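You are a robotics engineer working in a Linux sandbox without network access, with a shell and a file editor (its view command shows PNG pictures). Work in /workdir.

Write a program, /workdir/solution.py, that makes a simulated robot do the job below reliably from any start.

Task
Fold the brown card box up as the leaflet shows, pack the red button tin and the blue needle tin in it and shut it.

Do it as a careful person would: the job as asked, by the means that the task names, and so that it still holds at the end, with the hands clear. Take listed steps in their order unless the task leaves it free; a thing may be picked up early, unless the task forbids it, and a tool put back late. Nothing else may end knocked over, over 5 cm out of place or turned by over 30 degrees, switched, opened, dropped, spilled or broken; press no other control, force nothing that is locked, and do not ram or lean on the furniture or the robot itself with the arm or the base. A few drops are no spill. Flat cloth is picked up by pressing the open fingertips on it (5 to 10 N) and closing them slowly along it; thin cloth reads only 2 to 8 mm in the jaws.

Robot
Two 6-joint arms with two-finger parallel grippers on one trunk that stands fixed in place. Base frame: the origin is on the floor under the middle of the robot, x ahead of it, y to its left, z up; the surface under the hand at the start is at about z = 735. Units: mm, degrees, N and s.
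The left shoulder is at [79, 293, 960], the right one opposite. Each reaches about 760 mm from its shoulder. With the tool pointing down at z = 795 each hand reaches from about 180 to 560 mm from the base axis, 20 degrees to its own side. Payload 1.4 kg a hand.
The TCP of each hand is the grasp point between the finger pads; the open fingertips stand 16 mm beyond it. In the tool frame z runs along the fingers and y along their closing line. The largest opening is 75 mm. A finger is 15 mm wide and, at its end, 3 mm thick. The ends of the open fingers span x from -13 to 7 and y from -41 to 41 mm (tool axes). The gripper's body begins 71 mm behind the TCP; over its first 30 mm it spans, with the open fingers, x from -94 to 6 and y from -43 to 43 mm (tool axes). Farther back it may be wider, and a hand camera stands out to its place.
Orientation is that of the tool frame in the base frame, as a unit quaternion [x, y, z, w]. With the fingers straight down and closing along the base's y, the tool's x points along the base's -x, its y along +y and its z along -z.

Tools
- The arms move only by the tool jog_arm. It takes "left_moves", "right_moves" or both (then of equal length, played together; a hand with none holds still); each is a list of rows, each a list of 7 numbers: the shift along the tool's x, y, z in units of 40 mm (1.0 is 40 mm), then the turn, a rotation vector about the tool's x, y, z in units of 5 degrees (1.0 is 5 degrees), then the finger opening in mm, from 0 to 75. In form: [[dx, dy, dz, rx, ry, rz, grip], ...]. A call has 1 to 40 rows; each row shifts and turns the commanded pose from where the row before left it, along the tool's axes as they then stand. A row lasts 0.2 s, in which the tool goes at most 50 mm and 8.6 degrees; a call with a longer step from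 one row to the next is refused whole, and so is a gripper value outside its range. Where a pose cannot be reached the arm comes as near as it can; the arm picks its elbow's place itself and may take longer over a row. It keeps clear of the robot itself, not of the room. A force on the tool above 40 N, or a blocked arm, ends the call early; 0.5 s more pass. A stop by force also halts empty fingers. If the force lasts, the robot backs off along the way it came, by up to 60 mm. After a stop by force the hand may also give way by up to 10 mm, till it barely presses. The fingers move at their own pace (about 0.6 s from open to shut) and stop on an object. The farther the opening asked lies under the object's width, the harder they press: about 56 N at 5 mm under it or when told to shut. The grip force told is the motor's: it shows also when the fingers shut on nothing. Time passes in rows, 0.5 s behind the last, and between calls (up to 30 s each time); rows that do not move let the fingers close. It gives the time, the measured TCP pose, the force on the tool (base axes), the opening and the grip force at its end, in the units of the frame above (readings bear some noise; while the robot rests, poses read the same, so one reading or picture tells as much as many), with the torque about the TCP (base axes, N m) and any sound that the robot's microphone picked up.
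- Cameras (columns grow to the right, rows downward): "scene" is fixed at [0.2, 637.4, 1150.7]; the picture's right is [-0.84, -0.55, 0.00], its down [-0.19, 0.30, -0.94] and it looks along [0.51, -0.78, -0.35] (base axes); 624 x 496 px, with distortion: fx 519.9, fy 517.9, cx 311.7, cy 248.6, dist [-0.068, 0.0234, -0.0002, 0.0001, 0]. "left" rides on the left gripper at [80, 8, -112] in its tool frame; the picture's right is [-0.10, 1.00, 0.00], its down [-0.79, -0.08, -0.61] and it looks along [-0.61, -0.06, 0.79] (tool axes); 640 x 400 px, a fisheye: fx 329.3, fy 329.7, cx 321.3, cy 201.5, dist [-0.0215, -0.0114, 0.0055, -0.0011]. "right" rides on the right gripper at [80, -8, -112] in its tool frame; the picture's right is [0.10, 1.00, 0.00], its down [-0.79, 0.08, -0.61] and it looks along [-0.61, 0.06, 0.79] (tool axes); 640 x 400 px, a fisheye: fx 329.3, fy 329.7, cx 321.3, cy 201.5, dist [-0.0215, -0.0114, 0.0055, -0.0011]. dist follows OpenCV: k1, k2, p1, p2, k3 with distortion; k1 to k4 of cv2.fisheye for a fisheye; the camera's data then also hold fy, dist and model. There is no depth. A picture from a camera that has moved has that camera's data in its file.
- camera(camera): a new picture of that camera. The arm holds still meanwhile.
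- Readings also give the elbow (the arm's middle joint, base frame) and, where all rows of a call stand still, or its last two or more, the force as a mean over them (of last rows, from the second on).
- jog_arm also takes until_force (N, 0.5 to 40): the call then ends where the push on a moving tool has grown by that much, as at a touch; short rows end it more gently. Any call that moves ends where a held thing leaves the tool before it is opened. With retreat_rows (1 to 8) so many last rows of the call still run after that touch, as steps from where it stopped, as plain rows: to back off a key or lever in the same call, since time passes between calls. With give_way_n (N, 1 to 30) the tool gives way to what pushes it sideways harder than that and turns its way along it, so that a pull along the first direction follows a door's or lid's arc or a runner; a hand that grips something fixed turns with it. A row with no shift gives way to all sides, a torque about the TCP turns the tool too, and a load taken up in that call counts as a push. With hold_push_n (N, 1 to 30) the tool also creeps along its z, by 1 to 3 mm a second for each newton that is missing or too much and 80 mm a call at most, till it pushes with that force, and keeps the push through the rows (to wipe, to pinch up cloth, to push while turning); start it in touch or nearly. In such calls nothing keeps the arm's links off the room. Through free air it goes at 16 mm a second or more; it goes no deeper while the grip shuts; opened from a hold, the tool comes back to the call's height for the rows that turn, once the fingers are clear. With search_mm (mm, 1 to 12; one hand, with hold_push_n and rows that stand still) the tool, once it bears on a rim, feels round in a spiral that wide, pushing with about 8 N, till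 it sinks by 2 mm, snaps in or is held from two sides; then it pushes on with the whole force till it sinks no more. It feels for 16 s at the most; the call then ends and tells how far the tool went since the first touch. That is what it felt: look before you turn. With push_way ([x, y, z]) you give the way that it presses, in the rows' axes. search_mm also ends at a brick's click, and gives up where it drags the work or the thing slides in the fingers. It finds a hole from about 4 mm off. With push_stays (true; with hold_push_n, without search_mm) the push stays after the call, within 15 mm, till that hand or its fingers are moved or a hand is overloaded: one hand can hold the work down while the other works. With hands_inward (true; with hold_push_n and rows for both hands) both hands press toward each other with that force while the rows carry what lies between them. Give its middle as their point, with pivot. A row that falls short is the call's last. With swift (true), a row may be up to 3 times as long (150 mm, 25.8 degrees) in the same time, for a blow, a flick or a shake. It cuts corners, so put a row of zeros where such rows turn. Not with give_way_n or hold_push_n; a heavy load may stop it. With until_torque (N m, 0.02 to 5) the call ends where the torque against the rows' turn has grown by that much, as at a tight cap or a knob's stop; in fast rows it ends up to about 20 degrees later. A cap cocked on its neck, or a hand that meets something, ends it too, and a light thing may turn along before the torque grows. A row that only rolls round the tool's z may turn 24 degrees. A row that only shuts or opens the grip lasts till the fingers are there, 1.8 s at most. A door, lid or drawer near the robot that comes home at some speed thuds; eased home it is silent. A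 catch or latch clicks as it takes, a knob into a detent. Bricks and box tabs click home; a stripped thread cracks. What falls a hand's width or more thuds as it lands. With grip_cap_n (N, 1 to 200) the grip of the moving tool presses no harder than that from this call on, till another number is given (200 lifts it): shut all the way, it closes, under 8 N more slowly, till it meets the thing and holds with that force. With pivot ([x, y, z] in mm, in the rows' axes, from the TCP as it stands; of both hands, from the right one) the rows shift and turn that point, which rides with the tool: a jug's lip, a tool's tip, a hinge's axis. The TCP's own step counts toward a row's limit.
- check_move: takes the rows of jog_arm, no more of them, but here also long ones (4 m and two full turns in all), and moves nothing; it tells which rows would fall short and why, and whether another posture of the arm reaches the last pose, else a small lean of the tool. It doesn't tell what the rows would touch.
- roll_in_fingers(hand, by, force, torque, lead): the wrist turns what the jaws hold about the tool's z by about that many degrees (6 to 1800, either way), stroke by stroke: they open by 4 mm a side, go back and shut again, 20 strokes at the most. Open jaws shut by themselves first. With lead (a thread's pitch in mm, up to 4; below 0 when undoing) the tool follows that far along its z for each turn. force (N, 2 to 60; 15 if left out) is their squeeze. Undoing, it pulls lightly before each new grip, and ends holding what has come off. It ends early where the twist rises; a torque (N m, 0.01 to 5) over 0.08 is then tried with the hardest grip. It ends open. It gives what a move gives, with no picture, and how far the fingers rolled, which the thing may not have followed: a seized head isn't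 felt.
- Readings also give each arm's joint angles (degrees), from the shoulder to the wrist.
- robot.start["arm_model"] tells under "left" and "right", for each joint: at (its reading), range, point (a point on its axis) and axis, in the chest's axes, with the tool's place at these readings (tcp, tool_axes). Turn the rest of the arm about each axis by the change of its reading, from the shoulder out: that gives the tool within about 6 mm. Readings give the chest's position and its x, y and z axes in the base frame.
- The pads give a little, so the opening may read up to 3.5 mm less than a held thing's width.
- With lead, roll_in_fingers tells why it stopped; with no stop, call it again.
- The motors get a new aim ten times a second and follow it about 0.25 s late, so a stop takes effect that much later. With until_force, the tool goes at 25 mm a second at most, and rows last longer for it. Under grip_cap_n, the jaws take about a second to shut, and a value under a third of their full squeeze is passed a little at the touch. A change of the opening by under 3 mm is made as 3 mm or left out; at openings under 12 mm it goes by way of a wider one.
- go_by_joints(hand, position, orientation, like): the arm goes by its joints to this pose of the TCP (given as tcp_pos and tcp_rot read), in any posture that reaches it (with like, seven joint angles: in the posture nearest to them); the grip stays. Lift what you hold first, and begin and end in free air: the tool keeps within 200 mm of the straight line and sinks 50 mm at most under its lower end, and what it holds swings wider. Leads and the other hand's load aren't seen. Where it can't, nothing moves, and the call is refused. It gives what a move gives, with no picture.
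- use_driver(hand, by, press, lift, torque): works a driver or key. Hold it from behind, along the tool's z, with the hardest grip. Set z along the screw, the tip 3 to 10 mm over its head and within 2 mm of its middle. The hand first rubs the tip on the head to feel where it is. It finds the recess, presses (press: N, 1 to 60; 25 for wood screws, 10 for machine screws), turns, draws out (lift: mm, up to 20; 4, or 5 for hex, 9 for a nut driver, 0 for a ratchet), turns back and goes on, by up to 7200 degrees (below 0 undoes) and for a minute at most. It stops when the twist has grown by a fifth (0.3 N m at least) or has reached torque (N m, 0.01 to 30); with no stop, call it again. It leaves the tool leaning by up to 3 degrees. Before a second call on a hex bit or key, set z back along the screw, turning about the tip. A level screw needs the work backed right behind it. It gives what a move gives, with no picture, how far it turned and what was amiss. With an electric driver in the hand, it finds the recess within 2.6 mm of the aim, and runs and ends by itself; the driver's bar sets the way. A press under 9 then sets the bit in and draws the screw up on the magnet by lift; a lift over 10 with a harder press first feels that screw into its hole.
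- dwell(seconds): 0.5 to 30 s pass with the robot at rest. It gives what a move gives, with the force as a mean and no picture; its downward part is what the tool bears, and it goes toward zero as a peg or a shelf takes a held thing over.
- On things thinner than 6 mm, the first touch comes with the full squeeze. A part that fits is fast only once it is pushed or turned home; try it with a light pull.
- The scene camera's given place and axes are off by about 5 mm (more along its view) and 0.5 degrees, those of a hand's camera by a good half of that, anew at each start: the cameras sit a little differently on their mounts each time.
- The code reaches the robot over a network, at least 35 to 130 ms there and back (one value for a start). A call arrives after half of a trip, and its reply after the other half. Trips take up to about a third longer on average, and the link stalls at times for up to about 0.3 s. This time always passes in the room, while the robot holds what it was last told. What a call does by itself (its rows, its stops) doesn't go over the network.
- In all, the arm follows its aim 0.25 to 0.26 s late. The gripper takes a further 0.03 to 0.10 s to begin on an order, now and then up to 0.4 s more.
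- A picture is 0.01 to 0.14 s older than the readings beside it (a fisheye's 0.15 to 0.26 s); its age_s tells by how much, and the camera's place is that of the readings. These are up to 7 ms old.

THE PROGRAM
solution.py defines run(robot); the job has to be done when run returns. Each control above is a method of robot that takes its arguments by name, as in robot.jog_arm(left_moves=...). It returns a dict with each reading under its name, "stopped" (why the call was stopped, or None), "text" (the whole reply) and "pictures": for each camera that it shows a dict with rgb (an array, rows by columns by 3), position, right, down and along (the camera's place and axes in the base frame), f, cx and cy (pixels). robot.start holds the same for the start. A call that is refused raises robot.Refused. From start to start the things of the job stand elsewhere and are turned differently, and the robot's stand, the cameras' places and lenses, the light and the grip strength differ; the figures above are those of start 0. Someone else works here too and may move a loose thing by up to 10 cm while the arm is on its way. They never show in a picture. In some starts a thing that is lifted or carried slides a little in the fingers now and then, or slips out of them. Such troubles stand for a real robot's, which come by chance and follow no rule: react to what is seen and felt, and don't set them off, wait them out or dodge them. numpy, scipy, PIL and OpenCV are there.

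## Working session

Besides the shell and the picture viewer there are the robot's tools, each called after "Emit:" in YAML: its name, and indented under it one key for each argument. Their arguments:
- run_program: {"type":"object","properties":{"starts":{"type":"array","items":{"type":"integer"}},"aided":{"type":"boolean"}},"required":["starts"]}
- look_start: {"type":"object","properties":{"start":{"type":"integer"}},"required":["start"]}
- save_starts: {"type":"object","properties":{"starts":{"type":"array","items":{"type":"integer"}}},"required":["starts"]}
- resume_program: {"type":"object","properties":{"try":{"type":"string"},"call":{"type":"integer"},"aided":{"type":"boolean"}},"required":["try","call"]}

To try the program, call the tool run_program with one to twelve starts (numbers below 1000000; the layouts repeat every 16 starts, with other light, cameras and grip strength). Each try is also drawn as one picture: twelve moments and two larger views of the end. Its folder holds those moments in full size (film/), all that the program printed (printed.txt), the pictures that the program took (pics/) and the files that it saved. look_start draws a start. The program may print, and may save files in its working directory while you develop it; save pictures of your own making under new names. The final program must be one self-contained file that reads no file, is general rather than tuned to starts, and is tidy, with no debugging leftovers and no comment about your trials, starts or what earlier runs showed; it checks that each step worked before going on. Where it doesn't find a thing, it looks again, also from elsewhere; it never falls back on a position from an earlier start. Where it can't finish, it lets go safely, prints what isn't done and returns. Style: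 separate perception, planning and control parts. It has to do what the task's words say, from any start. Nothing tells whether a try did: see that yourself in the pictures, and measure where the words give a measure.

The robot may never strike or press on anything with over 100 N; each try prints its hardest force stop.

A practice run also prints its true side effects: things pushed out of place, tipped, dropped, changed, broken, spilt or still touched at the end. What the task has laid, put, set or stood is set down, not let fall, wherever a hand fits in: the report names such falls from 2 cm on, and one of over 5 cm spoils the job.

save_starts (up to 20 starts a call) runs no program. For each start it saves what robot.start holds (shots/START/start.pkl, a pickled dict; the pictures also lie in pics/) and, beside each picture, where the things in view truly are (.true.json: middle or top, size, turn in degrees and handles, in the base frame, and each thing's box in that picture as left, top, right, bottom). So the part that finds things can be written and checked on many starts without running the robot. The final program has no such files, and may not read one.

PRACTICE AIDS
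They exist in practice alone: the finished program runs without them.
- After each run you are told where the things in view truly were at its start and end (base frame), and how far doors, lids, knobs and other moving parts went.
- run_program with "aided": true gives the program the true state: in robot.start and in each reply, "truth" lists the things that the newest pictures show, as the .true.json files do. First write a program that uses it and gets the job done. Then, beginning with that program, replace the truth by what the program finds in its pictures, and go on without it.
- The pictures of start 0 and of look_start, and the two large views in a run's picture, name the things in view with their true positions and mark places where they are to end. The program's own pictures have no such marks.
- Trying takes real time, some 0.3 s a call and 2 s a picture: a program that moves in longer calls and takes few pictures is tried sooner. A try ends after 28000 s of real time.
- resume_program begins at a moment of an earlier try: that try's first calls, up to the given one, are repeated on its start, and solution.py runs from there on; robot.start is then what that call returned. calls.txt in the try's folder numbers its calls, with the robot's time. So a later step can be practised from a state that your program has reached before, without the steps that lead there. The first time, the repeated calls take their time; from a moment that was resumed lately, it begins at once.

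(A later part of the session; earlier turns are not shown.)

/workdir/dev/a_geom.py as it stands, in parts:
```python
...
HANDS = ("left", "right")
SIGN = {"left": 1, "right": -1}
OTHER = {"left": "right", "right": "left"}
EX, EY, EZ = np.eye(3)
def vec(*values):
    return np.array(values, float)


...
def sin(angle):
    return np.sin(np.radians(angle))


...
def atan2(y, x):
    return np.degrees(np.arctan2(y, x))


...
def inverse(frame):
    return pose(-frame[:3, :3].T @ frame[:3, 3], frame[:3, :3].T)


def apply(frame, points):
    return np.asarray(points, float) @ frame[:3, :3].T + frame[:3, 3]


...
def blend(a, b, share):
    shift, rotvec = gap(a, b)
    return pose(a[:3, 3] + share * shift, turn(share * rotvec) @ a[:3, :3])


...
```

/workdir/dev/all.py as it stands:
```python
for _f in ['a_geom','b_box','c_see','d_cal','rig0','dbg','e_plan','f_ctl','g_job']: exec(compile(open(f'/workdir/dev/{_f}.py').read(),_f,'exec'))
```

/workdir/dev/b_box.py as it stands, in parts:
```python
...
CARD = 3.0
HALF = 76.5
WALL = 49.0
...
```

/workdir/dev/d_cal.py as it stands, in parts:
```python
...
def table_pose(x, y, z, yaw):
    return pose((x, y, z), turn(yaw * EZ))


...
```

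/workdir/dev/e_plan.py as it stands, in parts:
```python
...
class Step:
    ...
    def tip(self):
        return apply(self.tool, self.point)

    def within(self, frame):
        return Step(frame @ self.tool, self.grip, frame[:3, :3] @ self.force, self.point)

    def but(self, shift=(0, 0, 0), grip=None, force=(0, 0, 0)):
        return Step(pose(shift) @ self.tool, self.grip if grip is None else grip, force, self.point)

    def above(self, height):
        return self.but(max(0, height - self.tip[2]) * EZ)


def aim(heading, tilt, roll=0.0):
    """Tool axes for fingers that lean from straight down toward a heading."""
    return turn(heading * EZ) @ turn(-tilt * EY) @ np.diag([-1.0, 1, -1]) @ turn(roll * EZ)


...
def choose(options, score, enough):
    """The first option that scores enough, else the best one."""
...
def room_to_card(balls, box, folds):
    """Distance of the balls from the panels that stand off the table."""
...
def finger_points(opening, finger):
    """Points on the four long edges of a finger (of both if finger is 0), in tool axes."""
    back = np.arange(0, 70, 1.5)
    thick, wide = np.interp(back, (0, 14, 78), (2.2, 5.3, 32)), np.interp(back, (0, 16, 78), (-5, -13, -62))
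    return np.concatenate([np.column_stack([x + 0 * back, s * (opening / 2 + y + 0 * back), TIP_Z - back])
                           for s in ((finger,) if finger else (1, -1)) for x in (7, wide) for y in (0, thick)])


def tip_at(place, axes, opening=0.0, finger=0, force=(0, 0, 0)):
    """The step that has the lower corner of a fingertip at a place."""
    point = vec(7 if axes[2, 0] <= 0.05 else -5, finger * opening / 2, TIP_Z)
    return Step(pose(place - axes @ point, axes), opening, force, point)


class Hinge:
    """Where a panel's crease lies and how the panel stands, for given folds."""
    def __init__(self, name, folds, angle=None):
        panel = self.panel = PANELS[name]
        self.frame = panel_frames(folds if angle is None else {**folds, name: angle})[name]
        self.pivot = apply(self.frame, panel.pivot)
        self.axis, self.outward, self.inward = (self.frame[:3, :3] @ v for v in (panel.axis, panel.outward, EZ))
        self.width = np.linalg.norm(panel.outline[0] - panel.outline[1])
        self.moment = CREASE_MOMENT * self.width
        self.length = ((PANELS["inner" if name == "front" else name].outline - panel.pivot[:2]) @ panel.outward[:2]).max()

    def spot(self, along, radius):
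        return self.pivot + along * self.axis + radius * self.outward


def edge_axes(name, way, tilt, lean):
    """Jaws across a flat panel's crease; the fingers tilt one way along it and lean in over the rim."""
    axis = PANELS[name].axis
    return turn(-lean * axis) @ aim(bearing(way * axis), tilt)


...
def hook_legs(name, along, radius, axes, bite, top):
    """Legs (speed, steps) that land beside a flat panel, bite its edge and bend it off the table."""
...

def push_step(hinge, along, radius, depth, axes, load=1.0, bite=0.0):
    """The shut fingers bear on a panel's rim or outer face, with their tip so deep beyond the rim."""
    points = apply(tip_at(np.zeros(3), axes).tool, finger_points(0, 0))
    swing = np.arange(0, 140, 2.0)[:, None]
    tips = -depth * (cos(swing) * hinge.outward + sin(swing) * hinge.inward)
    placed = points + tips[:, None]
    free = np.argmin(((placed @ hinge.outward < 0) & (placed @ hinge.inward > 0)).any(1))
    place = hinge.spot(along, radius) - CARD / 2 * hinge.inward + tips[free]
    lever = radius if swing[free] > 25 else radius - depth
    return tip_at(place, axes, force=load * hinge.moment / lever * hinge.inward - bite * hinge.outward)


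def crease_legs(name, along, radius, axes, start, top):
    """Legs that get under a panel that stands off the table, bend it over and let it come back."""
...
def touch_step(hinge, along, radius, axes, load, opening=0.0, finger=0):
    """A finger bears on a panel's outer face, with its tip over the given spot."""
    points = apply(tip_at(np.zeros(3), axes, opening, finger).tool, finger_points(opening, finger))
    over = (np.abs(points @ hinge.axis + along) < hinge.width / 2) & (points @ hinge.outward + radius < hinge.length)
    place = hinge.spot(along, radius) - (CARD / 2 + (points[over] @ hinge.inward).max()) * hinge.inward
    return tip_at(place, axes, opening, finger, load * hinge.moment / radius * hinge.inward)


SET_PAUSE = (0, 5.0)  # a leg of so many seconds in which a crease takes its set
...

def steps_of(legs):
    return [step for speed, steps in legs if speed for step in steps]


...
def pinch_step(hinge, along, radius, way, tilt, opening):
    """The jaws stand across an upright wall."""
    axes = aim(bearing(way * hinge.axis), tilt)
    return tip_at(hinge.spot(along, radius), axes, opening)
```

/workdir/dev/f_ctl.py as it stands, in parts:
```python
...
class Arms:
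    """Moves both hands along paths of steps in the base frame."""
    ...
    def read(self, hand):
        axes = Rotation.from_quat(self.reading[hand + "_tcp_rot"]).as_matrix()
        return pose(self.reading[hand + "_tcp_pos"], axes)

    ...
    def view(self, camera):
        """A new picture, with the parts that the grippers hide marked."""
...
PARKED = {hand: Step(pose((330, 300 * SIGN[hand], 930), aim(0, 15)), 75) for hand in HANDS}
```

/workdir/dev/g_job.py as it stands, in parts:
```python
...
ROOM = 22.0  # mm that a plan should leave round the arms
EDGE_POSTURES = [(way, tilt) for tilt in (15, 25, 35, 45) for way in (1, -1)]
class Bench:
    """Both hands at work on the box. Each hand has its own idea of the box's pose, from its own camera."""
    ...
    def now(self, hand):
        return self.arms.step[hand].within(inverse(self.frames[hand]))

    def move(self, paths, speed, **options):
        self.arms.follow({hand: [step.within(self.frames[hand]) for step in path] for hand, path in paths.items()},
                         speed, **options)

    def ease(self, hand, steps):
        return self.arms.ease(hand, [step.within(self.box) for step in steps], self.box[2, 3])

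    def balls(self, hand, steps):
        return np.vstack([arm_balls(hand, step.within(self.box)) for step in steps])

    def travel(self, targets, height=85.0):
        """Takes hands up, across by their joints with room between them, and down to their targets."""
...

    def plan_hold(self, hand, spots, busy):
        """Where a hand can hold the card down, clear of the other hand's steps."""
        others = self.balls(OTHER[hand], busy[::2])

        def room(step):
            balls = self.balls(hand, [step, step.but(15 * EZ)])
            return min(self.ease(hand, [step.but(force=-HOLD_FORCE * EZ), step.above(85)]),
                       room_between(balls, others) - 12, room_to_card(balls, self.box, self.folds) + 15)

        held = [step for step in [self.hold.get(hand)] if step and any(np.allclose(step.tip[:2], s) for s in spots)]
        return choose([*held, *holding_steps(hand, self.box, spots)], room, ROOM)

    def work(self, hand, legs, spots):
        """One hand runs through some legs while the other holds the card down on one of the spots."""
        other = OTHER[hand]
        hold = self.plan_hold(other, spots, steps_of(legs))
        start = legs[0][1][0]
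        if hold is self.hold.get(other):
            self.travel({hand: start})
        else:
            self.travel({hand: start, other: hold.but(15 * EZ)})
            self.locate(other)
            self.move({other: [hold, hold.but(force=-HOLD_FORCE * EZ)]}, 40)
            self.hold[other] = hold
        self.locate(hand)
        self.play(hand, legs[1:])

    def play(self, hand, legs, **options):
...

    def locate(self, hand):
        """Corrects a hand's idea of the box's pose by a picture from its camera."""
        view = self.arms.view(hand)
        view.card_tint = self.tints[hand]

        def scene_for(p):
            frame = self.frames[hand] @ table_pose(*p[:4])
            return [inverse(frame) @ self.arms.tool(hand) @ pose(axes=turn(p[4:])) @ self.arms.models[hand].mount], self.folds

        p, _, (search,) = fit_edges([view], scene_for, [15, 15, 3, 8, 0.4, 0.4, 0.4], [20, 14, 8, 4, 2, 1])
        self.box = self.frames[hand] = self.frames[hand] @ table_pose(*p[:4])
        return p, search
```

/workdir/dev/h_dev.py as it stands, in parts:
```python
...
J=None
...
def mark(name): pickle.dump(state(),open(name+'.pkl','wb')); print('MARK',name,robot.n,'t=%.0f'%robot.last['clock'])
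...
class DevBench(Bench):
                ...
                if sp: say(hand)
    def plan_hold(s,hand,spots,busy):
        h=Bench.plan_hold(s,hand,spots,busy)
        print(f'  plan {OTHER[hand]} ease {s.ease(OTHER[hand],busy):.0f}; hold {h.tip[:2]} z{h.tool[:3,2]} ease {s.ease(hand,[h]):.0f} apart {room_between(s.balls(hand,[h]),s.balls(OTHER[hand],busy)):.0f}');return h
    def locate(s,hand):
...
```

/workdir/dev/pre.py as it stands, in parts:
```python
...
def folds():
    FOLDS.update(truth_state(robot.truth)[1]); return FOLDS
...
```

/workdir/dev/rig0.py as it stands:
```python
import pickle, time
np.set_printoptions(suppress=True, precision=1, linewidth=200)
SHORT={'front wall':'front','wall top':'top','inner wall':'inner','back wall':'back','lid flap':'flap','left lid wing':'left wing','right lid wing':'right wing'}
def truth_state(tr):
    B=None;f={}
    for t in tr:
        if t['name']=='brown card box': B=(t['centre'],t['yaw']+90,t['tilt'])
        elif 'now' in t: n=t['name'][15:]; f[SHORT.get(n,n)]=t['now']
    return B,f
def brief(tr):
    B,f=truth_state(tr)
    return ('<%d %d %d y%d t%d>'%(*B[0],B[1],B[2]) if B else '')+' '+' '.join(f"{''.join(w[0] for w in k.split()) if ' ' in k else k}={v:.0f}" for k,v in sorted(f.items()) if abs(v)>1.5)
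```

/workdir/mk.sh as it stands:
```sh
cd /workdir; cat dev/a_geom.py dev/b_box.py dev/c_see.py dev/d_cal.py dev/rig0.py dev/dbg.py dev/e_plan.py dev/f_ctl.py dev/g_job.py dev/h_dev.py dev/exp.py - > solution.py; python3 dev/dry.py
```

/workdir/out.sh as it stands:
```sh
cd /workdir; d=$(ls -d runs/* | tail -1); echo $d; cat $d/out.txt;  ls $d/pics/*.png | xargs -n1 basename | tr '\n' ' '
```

```bash
cd /workdir
python3 - <<'E'
s=open('/workdir/dev/e_plan.py').read()
a=s.index('def steps_of')
s=s[:a]+'''def roll_over_legs(way, tilt, start):
    """Legs that raise the front wall and roll its inner half over, with one finger left behind the wall."""
    rim = 101.3

    def raising(angle, load):
        depth = np.interp(angle, (45, 85), (min(10, rim * sin(start) - 1), 14))
        return push_step(Hinge("front", {}, angle), 0, rim, depth, edge_axes("front", way, tilt, 30), load)

    def rolling(angle):
        hinge = Hinge("inner", {"front": 92 - angle / 90, "top": angle / 2}, angle / 2)
        axes = edge_axes("front", way, tilt, np.interp(angle, (0, 70), (30, 0)))
        opening = touch_step(hinge, 0, 32, axes, 1).tip[0] + HALF + np.interp(angle, (0, 60, 110, 150), (0, 14, 10, 0))
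        return touch_step(hinge, 0, 32, axes, np.interp(angle, (120, 160), (1, 0.3)), max(0, opening), np.sign(axes[0, 1]))

    return [(120, [raising(start, 0).but(-8 * EX)]),
            (80, [raising(start, 0)] + [raising(angle, 1) for angle in np.linspace(start, 90, 9)]),
            (50, [rolling(angle) for angle in np.linspace(10, 160, 16)])]


'''+s[a:]
open('/workdir/dev/e_plan.py','w').write(s)
s=open('/workdir/dev/g_job.py').read()
a=s.index('    def locate')
s=s[:a]+'''    def park(self, *hands):
        self.travel({hand: PARKED[hand].within(inverse(self.frames[hand])) for hand in hands})

    def slide(self, goal, walls):
        """Draws the box over the table to a new pose, by one of its upright walls."""
        motions = [blend(np.eye(4), inverse(self.box) @ goal, share) for share in np.linspace(0, 1, 7)]

        def legs_for(hand, wall, way, tilt):
            pinch = pinch_step(Hinge(wall, self.folds), 0, 26, way, tilt, 36)
            drawn = [pinch.but(4 * EZ, grip=0).within(motion) for motion in motions]
            return [(120, [pinch.above(70)]), (80, [pinch] + [pinch.but(grip=0)] * 6), (70, drawn),
                    (60, [pinch.but(grip=0).within(motions[-1])] + [pinch.within(motions[-1])] * 3)]

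        options = [(hand, wall, *posture) for posture in EDGE_POSTURES for wall in walls for hand in HANDS
                   if OTHER[hand] not in wall]
        hand, *how = choose(options, lambda option: self.ease(option[0], steps_of(legs_for(*option))), ROOM)
        legs = legs_for(hand, *how)
        other = OTHER[hand]
        self.travel({hand: legs[0][1][0], other: PARKED[other].within(inverse(self.frames[other]))})
        self.locate(hand)
        self.play(hand, legs[1:], grip_cap_n=15)
        self.box = self.box @ motions[-1]
        self.frames = {name: frame @ motions[-1] for name, frame in self.frames.items()}
        self.move({hand: [self.now(hand).above(85)]}, 100)
        self.locate(hand)

'''+s[a:]
open('/workdir/dev/g_job.py','w').write(s)
E
cat > dev/exp.py <<'E'
def posture(h,f): 
    o=choose(EDGE_POSTURES,lambda o:J.ease(h,steps_of(f(*o))),ROOM);print('  posture',o);return o
def hook(h,name,along,L,bite,top,spots):
    f=lambda way,tilt:hook_legs(name,along,L,edge_axes(name,way,tilt,10),bite,top)
    for k in range(3):
        J.work(h,f(*posture(h,f)),spots); J.arms.view(h)
        if DRY: J.folds[name]=9
        if J.folds[name]>4.5: return
    assert 0
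def front(h):
    spots=[(40,-30*SIGN[h]),(50,0),(100,-30*SIGN[h])]
    hook(h,'front',0,101.3,7,35,spots); mark('hooked')
    f=lambda way,tilt:roll_over_legs(way,tilt,J.folds['front']);way,tilt=posture(h,f)
    J.split=3
    J.work(h,f(way,tilt),spots)
    p=tip_at(vec(-73,0,18),edge_axes('front',way,tilt,0),0)
    J.play(h,[(30,[p]*8)],grip_cap_n=25)
    J.play(h,[(30,[p.but(grip=30)]*2),(80,[p.but(grip=30).above(85)])]); J.arms.view(h); J.arms.view('scene')
    mark('front')
E
sh mk.sh <<'E'
RESUME='024_start1/ears'
def main():
    J.slide(table_pose(400,10,736.5,-40),['left side','right side']); mark('slid')
    front('left')
E
```

```text
MARK slid 106 t=11
  posture (1, 15)
  plan left ease 26; hold [ 40. -30.] z[ 0.   0.4 -0.9] ease 69 apart 52
MARK hooked 115 t=26
  posture (-1, 35)
  plan left ease 9; hold [50.  0.] z[-0.2  0.4 -0.9] ease 63 apart 38
MARK front 136 t=54
```

```bash
cd /workdir; python3 - <<'E'
s=open('/workdir/dev/e_plan.py').read()
s=s.replace('def roll_over_legs(way, tilt, start):','def roll_over_legs(along, way, tilt, start):').replace('    rim = 101.3\n','    rim = Hinge("front", {}).length\n')
s=s.replace('push_step(Hinge("front", {}, angle), 0, rim, depth, edge_axes("front", way, tilt, 30), load)','push_step(Hinge("front", {}, angle), along, rim, depth, edge_axes("front", way, tilt, 30), load)')
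s=s.replace('touch_step(hinge, 0, 32','touch_step(hinge, along, 32')
open('/workdir/dev/e_plan.py','w').write(s)
E
cat > dev/fake.py <<'E'
exec(open('/workdir/dev/all.py').read())
class R: start=pickle.load(open('/workdir/shots/1/start.pkl','rb'))
A=Arms(R)
def bench(x,y,yaw): return Bench(A,table_pose(x,y,736.5,yaw),None)
E
cat > /tmp/a.py <<'E'
exec(open('/workdir/dev/fake.py').read())
for al in (0,40):
  L={o:steps_of(roll_over_legs(al,*o,9))[::2] for o in EDGE_POSTURES}
  print('along',al)
  for yaw in (-20,-40,-55,-70):
    for y in (-100,0,80):
      print(yaw,y,[ '%3.0f%s'%max((min(bench(x,y,yaw).ease('left',S),40)-.01*o[1],o) for o,S in L.items()) for x in (360,400,440,480)])
E
python3 /tmp/a.py
```

```text
along 0
-20 -100 ['-36(-1, 15)', '-25(-1, 35)', ' 10(-1, 45)', ' 40(-1, 35)']
-20 0 ['-36(-1, 15)', '-25(-1, 35)', ' 10(-1, 45)', ' 40(-1, 35)']
-20 80 ['-36(-1, 15)', '-25(-1, 35)', ' 10(-1, 45)', ' 35(-1, 35)']
-40 -100 ['-19(-1, 45)', ' 21(-1, 45)', ' 40(-1, 35)', ' 23(-1, 25)']
-40 0 ['-19(-1, 45)', '  7(-1, 35)', ' 34(-1, 25)', ' 40(1, 15)']
-40 80 ['-25(-1, 25)', '-16(-1, 15)', '  9(-1, 15)', ' 40(1, 15)']
-55 -100 [' 14(-1, 35)', ' 27(-1, 25)', ' 37(-1, 15)', ' 36(1, 35)']
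-55 0 ['-14(-1, 15)', ' -5(1, 15)', ' 35(1, 15)', ' 40(1, 15)']
-55 80 ['-20(1, 15)', ' -5(1, 15)', ' 35(1, 15)', ' 40(1, 15)']
-70 -100 [' -1(1, 15)', ' 39(1, 15)', ' 40(1, 15)', ' 40(1, 25)']
-70 0 [' -1(1, 15)', ' 39(1, 15)', ' 40(1, 15)', ' 40(1, 15)']
-70 80 [' -1(1, 15)', ' 39(1, 15)', ' 40(1, 15)', ' 40(1, 15)']
along 40
-20 -100 ['-36(-1, 15)', '-16(-1, 45)', ' 20(-1, 45)', ' 40(-1, 15)']
-20 0 ['-36(-1, 15)', '-16(-1, 45)', ' 23(-1, 45)', ' 40(-1, 15)']
-20 80 ['-36(1, 15)', '-16(-1, 45)', ' 16(-1, 35)', ' 40(-1, 35)']
-40 -100 ['  7(-1, 45)', ' 33(-1, 35)', ' 40(-1, 15)', ' 22(1, 15)']
-40 0 [' -7(-1, 35)', ' 20(-1, 25)', ' 40(-1, 15)', ' 40(1, 15)']
-40 80 ['-22(1, 15)', ' -7(1, 15)', ' 32(1, 15)', ' 40(1, 15)']
-55 -100 [' 19(-1, 15)', ' 28(1, 15)', ' 40(1, 15)', ' 36(1, 35)']
-55 0 ['-12(1, 15)', ' 28(1, 15)', ' 40(1, 15)', ' 40(1, 15)']
-55 80 ['-12(1, 15)', ' 28(1, 15)', ' 40(1, 15)', ' 40(1, 15)']
-70 -100 [' 37(1, 15)', ' 40(1, 15)', ' 40(1, 25)', ' 36(1, 35)']
-70 0 [' 37(1, 15)', ' 40(1, 15)', ' 40(1, 15)', ' 40(1, 15)']
-70 80 [' 37(1, 15)', ' 40(1, 15)', ' 40(1, 15)', ' 40(1, 15)']
```

```bash
cd /workdir; sed -i "s/hook(h,'front',0,101.3,7,35,spots)/al=40*SIGN[h];hook(h,'front',al,104.2,7,35,spots)/; s/roll_over_legs(way,tilt/roll_over_legs(al,way,tilt/; s/vec(-73,0,18)/vec(-73,al,18)/" dev/exp.py
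sh mk.sh <<'E'
RESUME='024_start1/ears'
def main():
    J.slide(table_pose(425,10,736.5,-55),['left side','right side']); mark('slid')
    front('left')
E
```

```text
MARK slid 106 t=11
  posture (1, 15)
  plan left ease 75; hold [ 40. -30.] z[-0.1  0.4 -0.9] ease 69 apart 59
MARK hooked 115 t=26
  posture (1, 15)
  plan left ease 53; hold [100. -30.] z[-0.4  0.5 -0.8] ease 48 apart 119
MARK front 136 t=50
```

Emit:
resume_program:
  try: "024_start1"
  call: 99
  aided: true

```text
start 1: the program ran to its end; ended at 252 s after 53 calls; force stops 1, the hardest at 44 N; side effects: kit box inner is still touched; kit box back is still touched; picture: runs/025_start1/film.png
truly, at the start (base frame, mm): brown card box middle [425.0, -14.0, 736.0], turned -98.0 degrees; red button tin middle [391.0, 259.0, 744.0], turned -91.0 degrees; brown card box inside top [427.0, -14.0, 738.0], turned -98.0 degrees; blue needle tin middle [417.0, -256.0, 744.0], turned -70.0 degrees; small orange t-shirt middle [601.0, 568.0, 766.0], its own corners (two of the hem, then the upper outer ends) [[569.0, 557.0, 744.0], [595.0, 550.0, 736.0], [659.0, 482.0, 736.0], [574.0, 668.0, 737.0]], the middle of its top edge [645.0, 585.0, 737.0], 21% lying open; brown card box left front ear middle [337.0, 100.0, 736.0], turned to -0.0 degrees (shut 90.0, open 0.0); brown card box right front ear middle [310.0, -101.0, 736.0], turned to -0.0 degrees (shut 90.0, open 0.0); small folded t-shirt middle [408.0, 827.0, 766.0], turned -89.0 degrees
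truly, at the end (base frame, mm): brown card box middle [442.0, 16.0, 736.0], turned -146.0 degrees; red button tin middle [391.0, 259.0, 744.0], turned -91.0 degrees; brown card box inside top [443.0, 15.0, 738.0], turned -146.0 degrees; blue needle tin middle [417.0, -256.0, 744.0], turned -70.0 degrees; brown card box right back ear middle [438.0, -81.0, 768.0], turned to 80.1 degrees (shut 90.0, open 0.0); brown card box back wall middle [499.0, -68.0, 736.0], turned to 0.0 degrees (shut 90.0, open 0.0); brown card box wall top middle [405.0, 70.0, 786.0], turned to 59.6 degrees (shut 90.0, open 0.0); brown card box left front ear middle [465.0, 95.0, 766.0], turned to 134.5 degrees (shut 90.0, open 0.0); brown card box inner wall middle [420.0, 48.0, 793.0], turned to 6.5 degrees (shut 90.0, open 0.0); brown card box front wall middle [401.0, 76.0, 761.0], turned to 99.5 degrees (shut 90.0, open 0.0); brown card box left side middle [511.0, 63.0, 760.0], turned to 73.9 degrees (shut 90.0, open 0.0); brown card box left back ear middle [533.0, -16.0, 768.0], turned to 80.3 degrees (shut 90.0, open 0.0); brown card box lid middle [553.0, -147.0, 737.0], turned to -0.0 degrees (shut 90.0, open 0.0); brown card box right lid wing middle [479.0, -201.0, 737.0], turned to 0.0 degrees (shut 90.0, open 0.0); brown card box right side middle [373.0, -31.0, 760.0], turned to 73.3 degrees (shut 90.0, open 0.0); brown card box right front ear middle [360.0, 23.0, 766.0], turned to 135.2 degrees (shut 90.0, open 0.0)
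truly, parts that move: brown card box left front ear turns from 90 (shut) to 0 (open) degrees: -0 at the start, -0.6 to 138.6 on the way, 134.5 at the end; brown card box right front ear turns from 90 (shut) to 0 (open) degrees: -0 at the start, -0.5 to 139.3 on the way, 135.2 at the end; brown card box left side turns from 90 (shut) to 0 (open) degrees: 81.2 at the start, 72.3 to 91.5 on the way, 73.9 at the end; brown card box right side turns from 90 (shut) to 0 (open) degrees: 82 at the start, 72.5 to 92.1 on the way, 73.3 at the end; brown card box front wall turns from 90 (shut) to 0 (open) degrees: 0 at the start, 0 to 99.8 on the way, 99.5 at the end; brown card box back wall turns from 90 (shut) to 0 (open) degrees: 0 at the start, 0 to 12.6 on the way, 0 at the end; brown card box left back ear turns from 90 (shut) to 0 (open) degrees: -0.6 at the start, -0.6 to 138.8 on the way, 80.3 at the end; brown card box right back ear turns from 90 (shut) to 0 (open) degrees: -0.5 at the start, -0.5 to 138.3 on the way, 80.1 at the end
```

```bash
cd /workdir; sh out.sh
```

```text
runs/025_start1
   locate 103 left [-0.9  0.1 -0.1 -0.2] n=162/205
104 l [ 0.1 81.8 26.2] e[ 0.1 -1.3 1. ] F[-2 1 0] w2.9 <428 -9 737 y-8 t0> lbe=80 lfe=80 ls=90 rbe=80 rfe=81 rs=77
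105 l [60. 90.2 34.6] e[ 1. -1.5 0.6] F[-7 3 0] w2.9 <438 19 742 y-53 t2> lbe=80 lfe=80 ls=88 rbe=80 rfe=81 rs=77
106 l [59. 90.5 30.3] e[-0.1 -1.2 0.3] F[4 0 0] <437 19 737 y-53 t0> lbe=80 lfe=80 ls=82 rbe=80 rfe=81 rs=77
   locate 108 left [ 1.6  7.2 -2.5  0.6] n=107/171
MARK slid 108 t=190
  posture (1, 15)
  plan left ease 75; hold [ 40. -30.] z[-0.1  0.4 -0.9] ease 69 apart 59
   locate 112 right [ 3.1  5.2 -4.   0.9] n=166/234
   locate 114 left [-0.6 -1.9 -3.1 -0.1] n=86/160
115 l [-184.4 38.2 -0.9] e[-0.7 -1.8 1.1] F[-1 -1 6] <437 19 736 y-53 t0> lbe=80 lfe=80 ls=82 rbe=80 rfe=81 rs=77
116 l [-177.4 36.3 -0.7] e[ 0.1 -3.7 1.3] F[-8 -1 8] <437 19 736 y-53 t0> lbe=80 lfe=80 ls=82 rbe=80 rfe=81 rs=77
117 l [-154.3 40.3 56.7] e[ 5.5 0.3 -0.4] F[-4 0 0] <439 19 736 y-54 t0> front=15 inner=14 lbe=80 lfe=80 ls=82 rbe=80 rfe=81 rs=77 top=21
118 l [-172.4 39.7 68.1] e[ 2.4 -0.3 0.5] F[ 3 2 -1] <439 19 736 y-54 t0> lbe=80 lfe=80 ls=82 rbe=80 rfe=81 rs=77 top=4
  posture (1, 15)
  plan left ease 75; hold [ 40. -30.] z[-0.1  0.4 -0.9] ease 69 apart 59
   locate 123 left [ 1.9  0.2 -0.4 -1. ] n=91/161
124 l [-185.4 38.2 -0.8] e[-1.7 -1.8 1.2] F[1 0 6] <439 19 736 y-54 t0> lbe=80 lfe=80 ls=82 rbe=80 rfe=81 rs=77 top=4
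125 l [-176.8 37.5 -0.2] e[ 0.8 -2.5 1.8] F[-10 -2 4] <439 18 736 y-54 t0> lbe=80 lfe=80 ls=82 rbe=80 rfe=81 rs=77 top=3
126 l [-153.4 40.1 56.2] e[ 6.5 0.1 -0.9] F[-5 0 0] <440 18 736 y-55 t0> front=16 inner=14 lbe=80 lfe=80 ls=82 rbe=80 rfe=81 rs=77 top=24
127 l [-172.6 40.1 67.1] e[ 2.1 0.1 -0.5] F[ 3 2 -2] <440 18 736 y-55 t0> front=2 lbe=80 lfe=80 ls=82 rbe=80 rfe=81 rs=77 top=6
  posture (1, 15)
  plan left ease 75; hold [ 40. -30.] z[-0.1  0.4 -0.9] ease 69 apart 59
   locate 132 left [ 1.3  0.1  0.7 -1.1] n=87/160
133 l [-185.5 37.9 -1.3] e[-1.8 -2.1 0.7] F[-2 -1 4] <440 17 736 y-55 t0> front=2 lbe=80 lfe=80 ls=82 rbe=80 rfe=81 rs=77 top=6
134 l [-174.8 38.3 -0.9] e[ 2.7 -1.7 1.1] F[-8 -3 6] <440 17 736 y-55 t0> front=2 lbe=80 lfe=80 ls=82 rbe=80 rfe=81 rs=77 top=6
135 l [-144.7 40.7 58.6] e[15.2 0.7 1.5] F[-5 -1 -1] <441 17 736 y-55 t0> front=24 inner=12 lbe=80 lfe=80 ls=82 rbe=80 rfe=81 rs=77 top=23
136 l [-173.4 40.3 67.9] e[1.3 0.3 0.4] F[3 2 0] <441 17 736 y-55 t0> front=6 lbe=80 lfe=80 ls=82 rbe=80 rfe=81 rs=77 top=7
MARK hooked 137 t=230
  posture (1, 15)
  plan left ease 49; hold [100. -30.] z[-0.   0.6 -0.8] ease 48 apart 120
   locate 141 right [ 4.3  1.   0.4 -2.7] n=208/255
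   locate 143 left [ 3.   0.  -2.2 -1. ] n=135/197
144 l [-174.4 40.5 20.1] e[1.9 0.5 1.8] F[-2 0 -3] <441 16 737 y-55 t1> front=10 lbe=80 lfe=80 ls=82 rbe=80 rfe=81 rs=77 top=9
145 l [-146.7 40.6 65.4] e[-0. 0.6 -1. ] F[-4 1 -1] <441 16 739 y-55 t2> back=2 front=26 inner=10 lbe=80 lfe=80 ls=82 rbe=80 rfe=81 rs=77 top=21
146 l [-96.8 38.8 89.9] e[ 0.1 -1.2 1.1] F[-6 -1 0] <442 15 753 y-55 t13> back=13 front=52 inner=3 lbe=80 lfe=81 ls=81 rbe=82 rfe=81 rs=77 top=12
147 l [-80. 38.9 91.2] e[-0.1 -1.1 0.9] F[-5 -2 1] <442 15 751 y-55 t11> back=11 front=71 inner=3 lbe=80 lfe=85 ls=79 rbe=80 rfe=84 rs=77 top=12
148 l [-55.3 39.4 86.4] e[ 3.5 -0.6 1.7] F[-8 -2 1] <442 16 746 y-55 t7> back=7 front=94 inner=6 lbe=80 lfe=111 ls=79 rbe=80 rfe=107 rs=77 top=19
149 l [-57.4 39. 69.8] e[-12.7 -1. -2.9] F[-9 -1 3] <442 16 737 y-56 t1> front=97 inner=10 lbe=80 lfe=126 ls=74 rbe=80 rfe=129 rs=76 top=25
150 l [-49.6 39.4 58.1] e[-11. -0.6 3.1] F[-6 -1 12] w48.2 <442 16 736 y-56 t0> front=100 inner=10 lbe=80 lfe=130 ls=72 rbe=80 rfe=138 rs=74 top=53
151 l [-55.7 38. 48.7] e[-14.1 -2. 11.1] F[-3 -1 29] w44.6 <442 16 736 y-56 t0> front=100 inner=9 lbe=80 lfe=133 ls=74 rbe=80 rfe=135 rs=72 top=57
   !! 152 ['stopped in row 3 (left hand): the force on the tool passed its limit at 44 N (the readings are from after the stop); the commanded pose is now the measured one']
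Traceback (most recent call last):
  File "solution.py", line 909, in follow
    self.send({hand: orders[hand][first:first + 40] for hand in paths}, options)
    ~~~~~~~~~^^^^^^^^^^^^^^^^^^^^^^^^^^^^^^^^^^^^^^^^^^^^^^^^^^^^^^^^^^^^^^^^^^^
  File "solution.py", line 923, in send
    raise Trouble(f"a move fell short ({self.reading['stopped'] or 'out of reach'})")
<run_path>.Trouble: a move fell short (stopped in row 3 (left hand): the force on the tool passed its limit at 44 N (the readings are from after the stop); the commanded pose is now the measured one)

152 l [-67.7 46.9 57.7] e[0. 0. 0.] F[ 1 1 16] w34.2 r [104.2 -26.7 5.3] e[0. 0. 0.] F[ 0 -2 2] <442 16 736 y-56 t0> front=100 inner=6 lbe=80 lfe=134 ls=74 rbe=80 rfe=135 rs=73 top=60
129_right.png 133_left.png 139_left.png 144_right.png 146_left.png 151_left.png 156_left.png 161_left.png 166_left.png 171_left.png 176_right.png 178_left.png 
```

```bash
cd /workdir
sed -i 's/PANELS\["inner" if name == "front" else name\]/PANELS["inner" if name in ("front", "top") else name]/' dev/e_plan.py
sh mk.sh <<'E'
RESUME='025_start1/slid'
def main():
    h='left';spots=[(-86,-5),(-86,-40)]
    hook(h,'top',45,55,12,40,spots); mark('hooked')
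    f=lambda way,tilt:crease_legs('top',45,55,edge_axes('top',way,tilt,32),J.folds['top']+.85*J.folds['inner'],135)
    J.split=2
    J.work(h,f(*posture(h,f)),spots);mark('curled')
E
```

```text
  posture (1, 15)
  plan left ease 75; hold [-86. -40.] z[-0.5  0.3 -0.8] ease 48 apart 15
MARK hooked 117 t=15
  posture (1, 15)
  plan left ease 47; hold [-86.  -5.] z[-0.3  0.6 -0.8] ease 48 apart 32
MARK curled 133 t=38
```

```bash
cd /workdir; python3 - <<'E'
s=open('/workdir/dev/g_job.py').read()
s=s.replace('''def plan_hold(self, hand, spots, busy):
        """Where a hand can hold the card down, clear of the other hand's steps."""''','''def plan_hold(self, hand, spots, busy, bends):
        """Where a hand can hold the card down, clear of the other hand's steps and of the panels they bend."""''')
s=s.replace('''room_to_card(balls, self.box, self.folds) + 15)''','''
                       *(room_to_card(balls, self.box, {**self.folds, **change}) + 18 for change in ({}, bends)))''').replace('- 12, \n','- 12,\n')
s=s.replace('def work(self, hand, legs, spots):','def work(self, hand, legs, spots, bends):').replace('self.plan_hold(other, spots, steps_of(legs))','self.plan_hold(other, spots, steps_of(legs), bends)')
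open('/workdir/dev/g_job.py','w').write(s)
s=open('/workdir/dev/h_dev.py').read()
s=s.replace('hand,spots,busy)','hand,spots,busy,bends)').replace("busy)):.0f}')","busy)):.0f} card {room_to_card(s.balls(hand,[h]),s.box,{**s.folds,**bends}):.0f}')")
open('/workdir/dev/h_dev.py','w').write(s)
E
sed -i 's/J.work(h,f(\*posture(h,f)),spots)/J.work(h,f(*posture(h,f)),spots,{name:top})/' dev/exp.py
sh mk.sh <<'E'
RESUME='025_start1/slid'
def main():
    h='left';spots=[(-95,-5),(-95,-50)]
    hook(h,'top',50,55,12,40,spots); mark('hooked')
    f=lambda way,tilt:crease_legs('top',50,55,edge_axes('top',way,tilt,32),J.folds['top']+.85*J.folds['inner'],135)
    J.split=2
    J.work(h,f(*posture(h,f)),spots,{'top':135});mark('curled')
E
```

```text
  posture (1, 15)
  plan left ease 75; hold [-95. -50.] z[-0.3  0.5 -0.8] ease 48 apart 42 card -15
MARK hooked 117 t=16
  posture (1, 15)
  plan left ease 47; hold [-95.  -5.] z[-0.3  0.6 -0.8] ease 48 apart 25 card -10
MARK curled 133 t=39
```

```bash
cd /workdir; sh mk.sh <<'E'
RESUME='025_start1/slid'
def holding_steps(*a): return [tip_at(vec(-97,0,0),aim(175,38))]
def main():
    h='left';spots=[(-97,0)]
    hook(h,'top',50,55,12,40,spots); mark('hooked')
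    f=lambda way,tilt:crease_legs('top',50,55,edge_axes('top',way,tilt,36),J.folds['top']+.85*J.folds['inner'],135)
    J.split=2
    J.work(h,f(*posture(h,f)),spots,{'top':135});mark('curled')
E
```

```text
  posture (1, 15)
  plan left ease 75; hold [-97.   0.] z[-0.6  0.1 -0.8] ease 37 apart -22 card -4
MARK hooked 117 t=15
  posture (1, 15)
  plan left ease 41; hold [-97.   0.] z[-0.6  0.1 -0.8] ease 37 apart -13 card -15
MARK curled 132 t=35
```

```bash
cd /workdir; sh mk.sh <<'E'
RESUME='025_start1/slid'
def main():
    h='left';spots=[(40,-30),(50,0)]
    J.split=4
    f=lambda way,tilt:hook_legs('top',45,55,edge_axes('top',way,tilt,10),12,60)
    J.work(h,f(*posture(h,f)),spots,{}); mark('hooked')
    a0=max(10,J.folds['top']+.85*J.folds['inner']+2*J.folds['front'])
    J.split=2
    P=lambda a,l=1:push_step(Hinge('top',{},a),45,55,8,edge_axes('top',1,15,np.interp(a,(20,50,120,150),(28,15,15,0))),l,l*np.interp(a,(30,100),(8,0)))
    J.work(h,[(120,[P(a0,0).but(-8*EX)]),(60,[P(a0,0)]+[P(a) for a in np.linspace(a0,160,15)]),SET_PAUSE,(60,[P(a,0) for a in (140,120,100,80,70)])],spots,{'top':135});mark('curled')
E
```

```text
  posture (1, 15)
  plan left ease 75; hold [ 40. -30.] z[-0.1  0.4 -0.9] ease 69 apart 54 card 9
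MARK hooked 118 t=16
  plan left ease 52; hold [ 40. -30.] z[-0.3  0.3 -0.9] ease 63 apart 38 card 7
MARK curled 134 t=41
```

Emit:
resume_program:
  try: "025_start1"
  call: 108
  aided: true

```text
start 1: the program ran to its end; ended at 235 s after 30 calls; force stops 0; side effects: kit box is still touched; picture: runs/026_start1/film.png
truly, at the start (base frame, mm): brown card box middle [425.0, -14.0, 736.0], turned -98.0 degrees; red button tin middle [391.0, 259.0, 744.0], turned -91.0 degrees; brown card box inside top [427.0, -14.0, 738.0], turned -98.0 degrees; blue needle tin middle [417.0, -256.0, 744.0], turned -70.0 degrees; small orange t-shirt middle [601.0, 568.0, 766.0], its own corners (two of the hem, then the upper outer ends) [[569.0, 557.0, 744.0], [595.0, 550.0, 736.0], [659.0, 482.0, 736.0], [574.0, 668.0, 737.0]], the middle of its top edge [645.0, 585.0, 737.0], 21% lying open; brown card box left front ear middle [337.0, 100.0, 736.0], turned to -0.0 degrees (shut 90.0, open 0.0); brown card box right front ear middle [310.0, -101.0, 736.0], turned to -0.0 degrees (shut 90.0, open 0.0); small folded t-shirt middle [408.0, 827.0, 766.0], turned -89.0 degrees
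truly, at the end (base frame, mm): brown card box middle [444.0, 8.0, 736.0], turned -150.0 degrees; red button tin middle [391.0, 259.0, 744.0], turned -91.0 degrees; brown card box inside top [445.0, 6.0, 738.0], turned -150.0 degrees; blue needle tin middle [417.0, -256.0, 744.0], turned -70.0 degrees; brown card box right back ear middle [435.0, -88.0, 767.0], turned to 79.8 degrees (shut 90.0, open 0.0); brown card box inner wall middle [381.0, 117.0, 768.0], turned to 1.5 degrees (shut 90.0, open 0.0); brown card box right side middle [373.0, -33.0, 761.0], turned to 76.8 degrees (shut 90.0, open 0.0); brown card box wall top middle [381.0, 116.0, 740.0], turned to 88.1 degrees (shut 90.0, open 0.0); brown card box back wall middle [495.0, -80.0, 737.0], turned to 0.0 degrees (shut 90.0, open 0.0); brown card box left front ear middle [450.0, 101.0, 765.0], turned to 80.5 degrees (shut 90.0, open 0.0); brown card box front wall middle [394.0, 95.0, 737.0], turned to 0.3 degrees (shut 90.0, open 0.0); brown card box left back ear middle [530.0, -33.0, 765.0], turned to 80.3 degrees (shut 90.0, open 0.0); brown card box right front ear middle [359.0, 48.0, 767.0], turned to 80.9 degrees (shut 90.0, open 0.0); brown card box left side middle [514.0, 48.0, 761.0], turned to 80.8 degrees (shut 90.0, open 0.0); brown card box lid middle [543.0, -163.0, 737.0], turned to -0.0 degrees (shut 90.0, open 0.0); brown card box right lid wing middle [466.0, -211.0, 737.0], turned to 0.0 degrees (shut 90.0, open 0.0)
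truly, parts that move: brown card box left front ear turns from 90 (shut) to 0 (open) degrees: -0 at the start, -0 to 96.2 on the way, 80.5 at the end; brown card box right front ear turns from 90 (shut) to 0 (open) degrees: -0 at the start, -0 to 95.9 on the way, 80.9 at the end; brown card box right back ear turns from 90 (shut) to 0 (open) degrees: 80.2 at the start, 79.8 to 80.2 on the way, 79.8 at the end; brown card box left side turns from 90 (shut) to 0 (open) degrees: 75.4 at the start, 75.4 to 90.2 on the way, 80.8 at the end; brown card box back wall turns from 90 (shut) to 0 (open) degrees: 0 at the start, 0 to 0.3 on the way, 0 at the end; brown card box front wall turns from 90 (shut) to 0 (open) degrees: 0 at the start, 0 to 6.5 on the way, 0.3 at the end; brown card box wall top turns from 90 (shut) to 0 (open) degrees: -0 at the start, -0 to 150.9 on the way, 88.1 at the end; brown card box right side turns from 90 (shut) to 0 (open) degrees: 76.8 at the start, 76.8 to 76.8 on the way, 76.8 at the end
```

```bash
cd /workdir; sh out.sh | sed 's/lbe=8. lfe=8. //; s/rbe=8. rfe=8. //'
```

```text
runs/026_start1
  posture (1, 15)
  plan left ease 75; hold [ 40. -30.] z[-0.1  0.4 -0.9] ease 69 apart 54 card 9
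   locate 112 right [ 3.4  5.2 -3.5  0.8] n=168/234
   locate 114 left [-0.8 -2.2 -3.1 -0. ] n=83/161
115 l [-184.2 43.3 -1. ] e[-0.5 -1.7 1. ] F[1 0 5] <437 19 736 y-53 t0> ls=82 rs=77
116 l [-174.8 42.7 -0.7] e[ 0.5 -2.3 1.3] F[-15 -3 11] <437 19 736 y-53 t0> ls=82 rs=77
117 l [-160.5 55. 12.3] e[13.7 10. 2. ] F[-9 2 -1] <442 10 736 y-58 t0> front=3 inner=3 ls=82 rs=77 top=4
118 l [-155.3 55. 29.2] e[10.6 10. 0. ] F[-9 3 0] <442 10 736 y-58 t0> front=4 inner=12 ls=82 rs=77 top=12
119 l [-147. 54.2 42.7] e[4.4 9.2 0.2] F[-10 2 3] <442 10 736 y-58 t0> front=5 inner=15 ls=82 rs=77 top=25
120 l [-159.8 45.5 59.2] e[ 1.8 0.5 -1. ] F[ 3 1 -1] <442 10 736 y-58 t0> ls=82 rs=77 top=6
MARK hooked 120 t=208
  plan left ease 52; hold [ 40. -30.] z[-0.3  0.3 -0.9] ease 63 apart 38 card 7
   locate 124 right [ 8.7 -1.6 -1.7 -5.3] n=131/207
   locate 126 left [11.  -0.7 -1.8 -5.6] n=118/197
127 l [-175.9 48.4 4.4] e[4.2 3.4 4.3] F[-8 -2 2] <444 9 736 y-59 t0> ls=82 rs=77 top=7
128 l [-171.6 48.7 20.6] e[2.6 3.7 1.2] F[-9 1 -1] <444 9 736 y-59 t0> inner=8 ls=82 rs=77 top=17
129 l [-165.3 48.9 34. ] e[-3.5 3.9 -1.1] F[-6 3 -1] <444 8 736 y-60 t0> front=3 inner=12 ls=82 rs=77 top=23
130 l [-153. 48.4 43.8] e[-9.2 3.4 -0.9] F[-10 0 5] <444 8 736 y-60 t0> inner=15 ls=82 rs=77 top=41
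131 l [-123.8 46.8 48.5] e[0.9 1.8 1.1] F[-6 -2 2] <444 8 736 y-60 t0> front=6 inner=10 ls=82 rs=77 top=71
132 l [-104.8 46. 45.2] e[2.2 1. 1.8] F[-7 -2 3] <444 8 736 y-60 t0> front=6 inner=10 ls=82 rs=77 top=97
133 l [-90.6 45.5 34. ] e[1.7 0.5 0.6] F[-6 -1 2] <444 8 736 y-60 t0> front=4 inner=10 ls=82 rs=77 top=125
134 l [-83.4 45.1 18.8] e[-1.1 0.1 0.5] F[-5 -2 3] <444 8 736 y-60 t0> inner=10 lbe=80 lfe=96 ls=82 rbe=80 rfe=96 rs=77 top=150
136 l [-107.7 44.7 41.2] e[-2.8 -0.3 -1.2] F[ 4 2 -2] <444 8 736 y-60 t0> inner=3 ls=81 rs=77 top=108
137 l [-138.9 43.7 44.9] e[-0.3 -1.3 -1.2] F[ 3 3 -1] <444 8 736 y-60 t0> ls=81 rs=77 top=88
138 l [-148.2 44.1 42.5] e[-0.6 -0.9 -0.8] F[ 3 2 -1] <444 8 736 y-60 t0> ls=81 rs=77 top=88
MARK curled 138 t=235
141_left.png 146_right.png 148_left.png 159_right.png 161_left.png 
```

```bash
cd /workdir
python3 - <<'E'
s=open('/workdir/dev/e_plan.py').read()
s=s.replace('''def push_step(hinge, along, radius, depth, axes, load=1.0, bite=0.0):
    """The shut fingers bear on a panel's rim or outer face, with their tip so deep beyond the rim."""
    points = apply(tip_at(np.zeros(3), axes).tool, finger_points(0, 0))''','''def push_step(hinge, along, radius, depth, axes, load=1.0, bite=0.0, opening=0.0, finger=0):
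    """A finger bears on a panel's rim or outer face, with its tip so deep beyond the rim."""
    points = apply(tip_at(np.zeros(3), axes, opening, finger).tool, finger_points(opening, finger))''')
s=s.replace("tip_at(place, axes, force=load * hinge.moment / lever","tip_at(place, axes, opening, finger, load * hinge.moment / lever")
a=s.index('def roll_over_legs');b=s.index('def steps_of')
s=s[:a]+'''def roll_over_legs(along, way, tilt, start):
    """The outer finger raises the curled front wall; the inner one rolls it down over the ears and pinches it home."""
    axes = edge_axes("front", way, tilt, 28)
    inner = np.sign(axes[0, 1])

    def raising(angle, load, opening=75):
        depth = np.interp(angle, (45, 80), (min(9, WALL * sin(start) - 1), 12))
        bite = load * np.interp(angle, (20, 60), (6, 0))
        return push_step(Hinge("front", {}, angle), along, WALL + 1, depth, axes, load, bite, opening, -inner)

    def rolling(angle, load):
        hinge = Hinge("inner", {"front": np.interp(angle, (0, 30), (86, 90)), "top": 92}, angle)
        radius = np.interp(angle, (0, 70), (37, 30))
        tip = hinge.spot(along, radius) - CARD / 2 * hinge.inward
        span = tip - (hinge.pivot[0] - 8.5, along, min(tip[2], 37))
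        return tip_at(tip, edge_axes("front", way, tilt, atan2(span[2], span[0])), np.linalg.norm(span), inner,
                      load * hinge.moment / radius * hinge.inward)

    return [(120, [raising(start, 0).but(-8 * EX)]),
            (70, [raising(start, 0)] + [raising(a, np.interp(a, (50, 70), (1, 0.6))) for a in np.linspace(start, 86, 9)]),
            (50, [raising(86, 0.6, 55)] + [rolling(a, np.interp(a, (-10, 10, 50, 70), (0, 1, 1, 0.3)))
                                           for a in range(-10, 71, 10)])]


'''+s[b:]
open('/workdir/dev/e_plan.py','w').write(s)
s=open('/workdir/dev/exp.py').read()
a=s.index('def front')
s=s[:a]+'''def front(h):
    al=40*SIGN[h];spots=[(40,.6*al),(50,0)]
    hook(h,'front',al,50,12,40,spots); mark('hooked')
    roll(h)
def roll(h):
    al=40*SIGN[h];spots=[(40,.6*al),(50,0)]
    f=lambda way,tilt:roll_over_legs(al,way,tilt,J.folds['front']);way,tilt=posture(h,f)
    J.split=2
    J.work(h,f(way,tilt),spots,{'front':90})
    p=tip_at(vec(-73,al,18),edge_axes('front',way,tilt,0),0);J.split=99
    J.play(h,[(30,[p]*8)],grip_cap_n=25)
    J.play(h,[(30,[p.but(grip=30)]*3),(80,[p.but(grip=30).above(85)])]); J.arms.view(h); J.arms.view('scene')
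    mark('front')
'''
open('/workdir/dev/exp.py','w').write(s)
s=open('/workdir/dev/rig0.py').read()
a=s.index('def brief')
s=s[:a]+'''SAID={}
def brief(tr):
    B,f=truth_state(tr);out=[]
    if B:
        b='<%d %d %d y%d t%d>'%(*B[0],B[1],B[2])
        if b!=SAID.get('B'): out.append(b);SAID['B']=b
    for k,v in sorted(f.items()):
        if abs(v-SAID.get(k,0))>1.5: SAID[k]=v;out.append(f"{''.join(w[0] for w in k.split()) if ' ' in k else k}={v:.0f}")
    return ' '.join(out)
'''
open('/workdir/dev/rig0.py','w').write(s)
E
sh mk.sh <<'E'
RESUME='026_start1/curled'
def main(): front('left')
E
```

```text
  posture (1, 15)
  plan left ease 75; hold [50.  0.] z[-0.5  0.4 -0.8] ease 37 apart 47 card 5
MARK hooked 147 t=15
  posture (1, 15)
  plan left ease 70; hold [50.  0.] z[-0.5  0.4 -0.8] ease 48 apart 61 card 6
MARK front 166 t=37
```

Emit:
resume_program:
  try: "026_start1"
  call: 138
  aided: true

```text
start 1: the program ran to its end; ended at 269 s after 26 calls; force stops 0; side effects: kit box is still touched; kit box front is still touched; kit box roll is still touched; kit box left front ear is still touched; picture: runs/027_start1/film.png
truly, at the start (base frame, mm): brown card box middle [425.0, -14.0, 736.0], turned -98.0 degrees; red button tin middle [391.0, 259.0, 744.0], turned -91.0 degrees; brown card box inside top [427.0, -14.0, 738.0], turned -98.0 degrees; blue needle tin middle [417.0, -256.0, 744.0], turned -70.0 degrees; small orange t-shirt middle [601.0, 568.0, 766.0], its own corners (two of the hem, then the upper outer ends) [[569.0, 557.0, 744.0], [595.0, 550.0, 736.0], [659.0, 482.0, 736.0], [574.0, 668.0, 737.0]], the middle of its top edge [645.0, 585.0, 737.0], 21% lying open; brown card box left front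 ear middle [337.0, 100.0, 736.0], turned to -0.0 degrees (shut 90.0, open 0.0); brown card box right front ear middle [310.0, -101.0, 736.0], turned to -0.0 degrees (shut 90.0, open 0.0); small folded t-shirt middle [408.0, 827.0, 766.0], turned -89.0 degrees
truly, at the end (base frame, mm): brown card box middle [451.0, 0.0, 736.0], turned -154.0 degrees; red button tin middle [391.0, 259.0, 744.0], turned -91.0 degrees; brown card box inside top [452.0, -2.0, 738.0], turned -154.0 degrees; blue needle tin middle [417.0, -256.0, 744.0], turned -70.0 degrees; brown card box left front ear middle [463.0, 92.0, 765.0], turned to 80.4 degrees (shut 90.0, open 0.0); brown card box inner wall middle [408.0, 87.0, 791.0], turned to 0.9 degrees (shut 90.0, open 0.0); brown card box wall top middle [401.0, 101.0, 769.0], turned to 88.8 degrees (shut 90.0, open 0.0); brown card box front wall middle [409.0, 86.0, 751.0], turned to 37.1 degrees (shut 90.0, open 0.0); brown card box back wall middle [496.0, -91.0, 736.0], turned to 0.0 degrees (shut 90.0, open 0.0); brown card box right back ear middle [439.0, -94.0, 764.0], turned to 79.8 degrees (shut 90.0, open 0.0); brown card box left back ear middle [534.0, -47.0, 765.0], turned to 80.3 degrees (shut 90.0, open 0.0); brown card box right front ear middle [371.0, 47.0, 765.0], turned to 80.9 degrees (shut 90.0, open 0.0); brown card box right side middle [380.0, -36.0, 761.0], turned to 82.5 degrees (shut 90.0, open 0.0); brown card box left side middle [523.0, 35.0, 761.0], turned to 81.6 degrees (shut 90.0, open 0.0); brown card box lid middle [539.0, -177.0, 736.0], turned to -0.0 degrees (shut 90.0, open 0.0); brown card box right lid wing middle [459.0, -220.0, 737.0], turned to 0.0 degrees (shut 90.0, open 0.0)
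truly, parts that move: brown card box left front ear turns from 90 (shut) to 0 (open) degrees: -0 at the start, -0 to 96.2 on the way, 80.4 at the end; brown card box right front ear turns from 90 (shut) to 0 (open) degrees: -0 at the start, -0 to 95.9 on the way, 80.9 at the end; brown card box left side turns from 90 (shut) to 0 (open) degrees: 81.7 at the start, 78.4 to 88.4 on the way, 81.6 at the end; brown card box left back ear turns from 90 (shut) to 0 (open) degrees: 80.5 at the start, 80.3 to 80.5 on the way, 80.3 at the end; brown card box back wall turns from 90 (shut) to 0 (open) degrees: -0 at the start, -0 to -0 on the way, 0 at the end; brown card box front wall turns from 90 (shut) to 0 (open) degrees: 0 at the start, 0 to 72.9 on the way, 37.1 at the end; brown card box right back ear turns from 90 (shut) to 0 (open) degrees: 80 at the start, 79.8 to 80 on the way, 79.8 at the end; brown card box right side turns from 90 (shut) to 0 (open) degrees: 76.8 at the start, 76.7 to 88.1 on the way, 82.5 at the end
```

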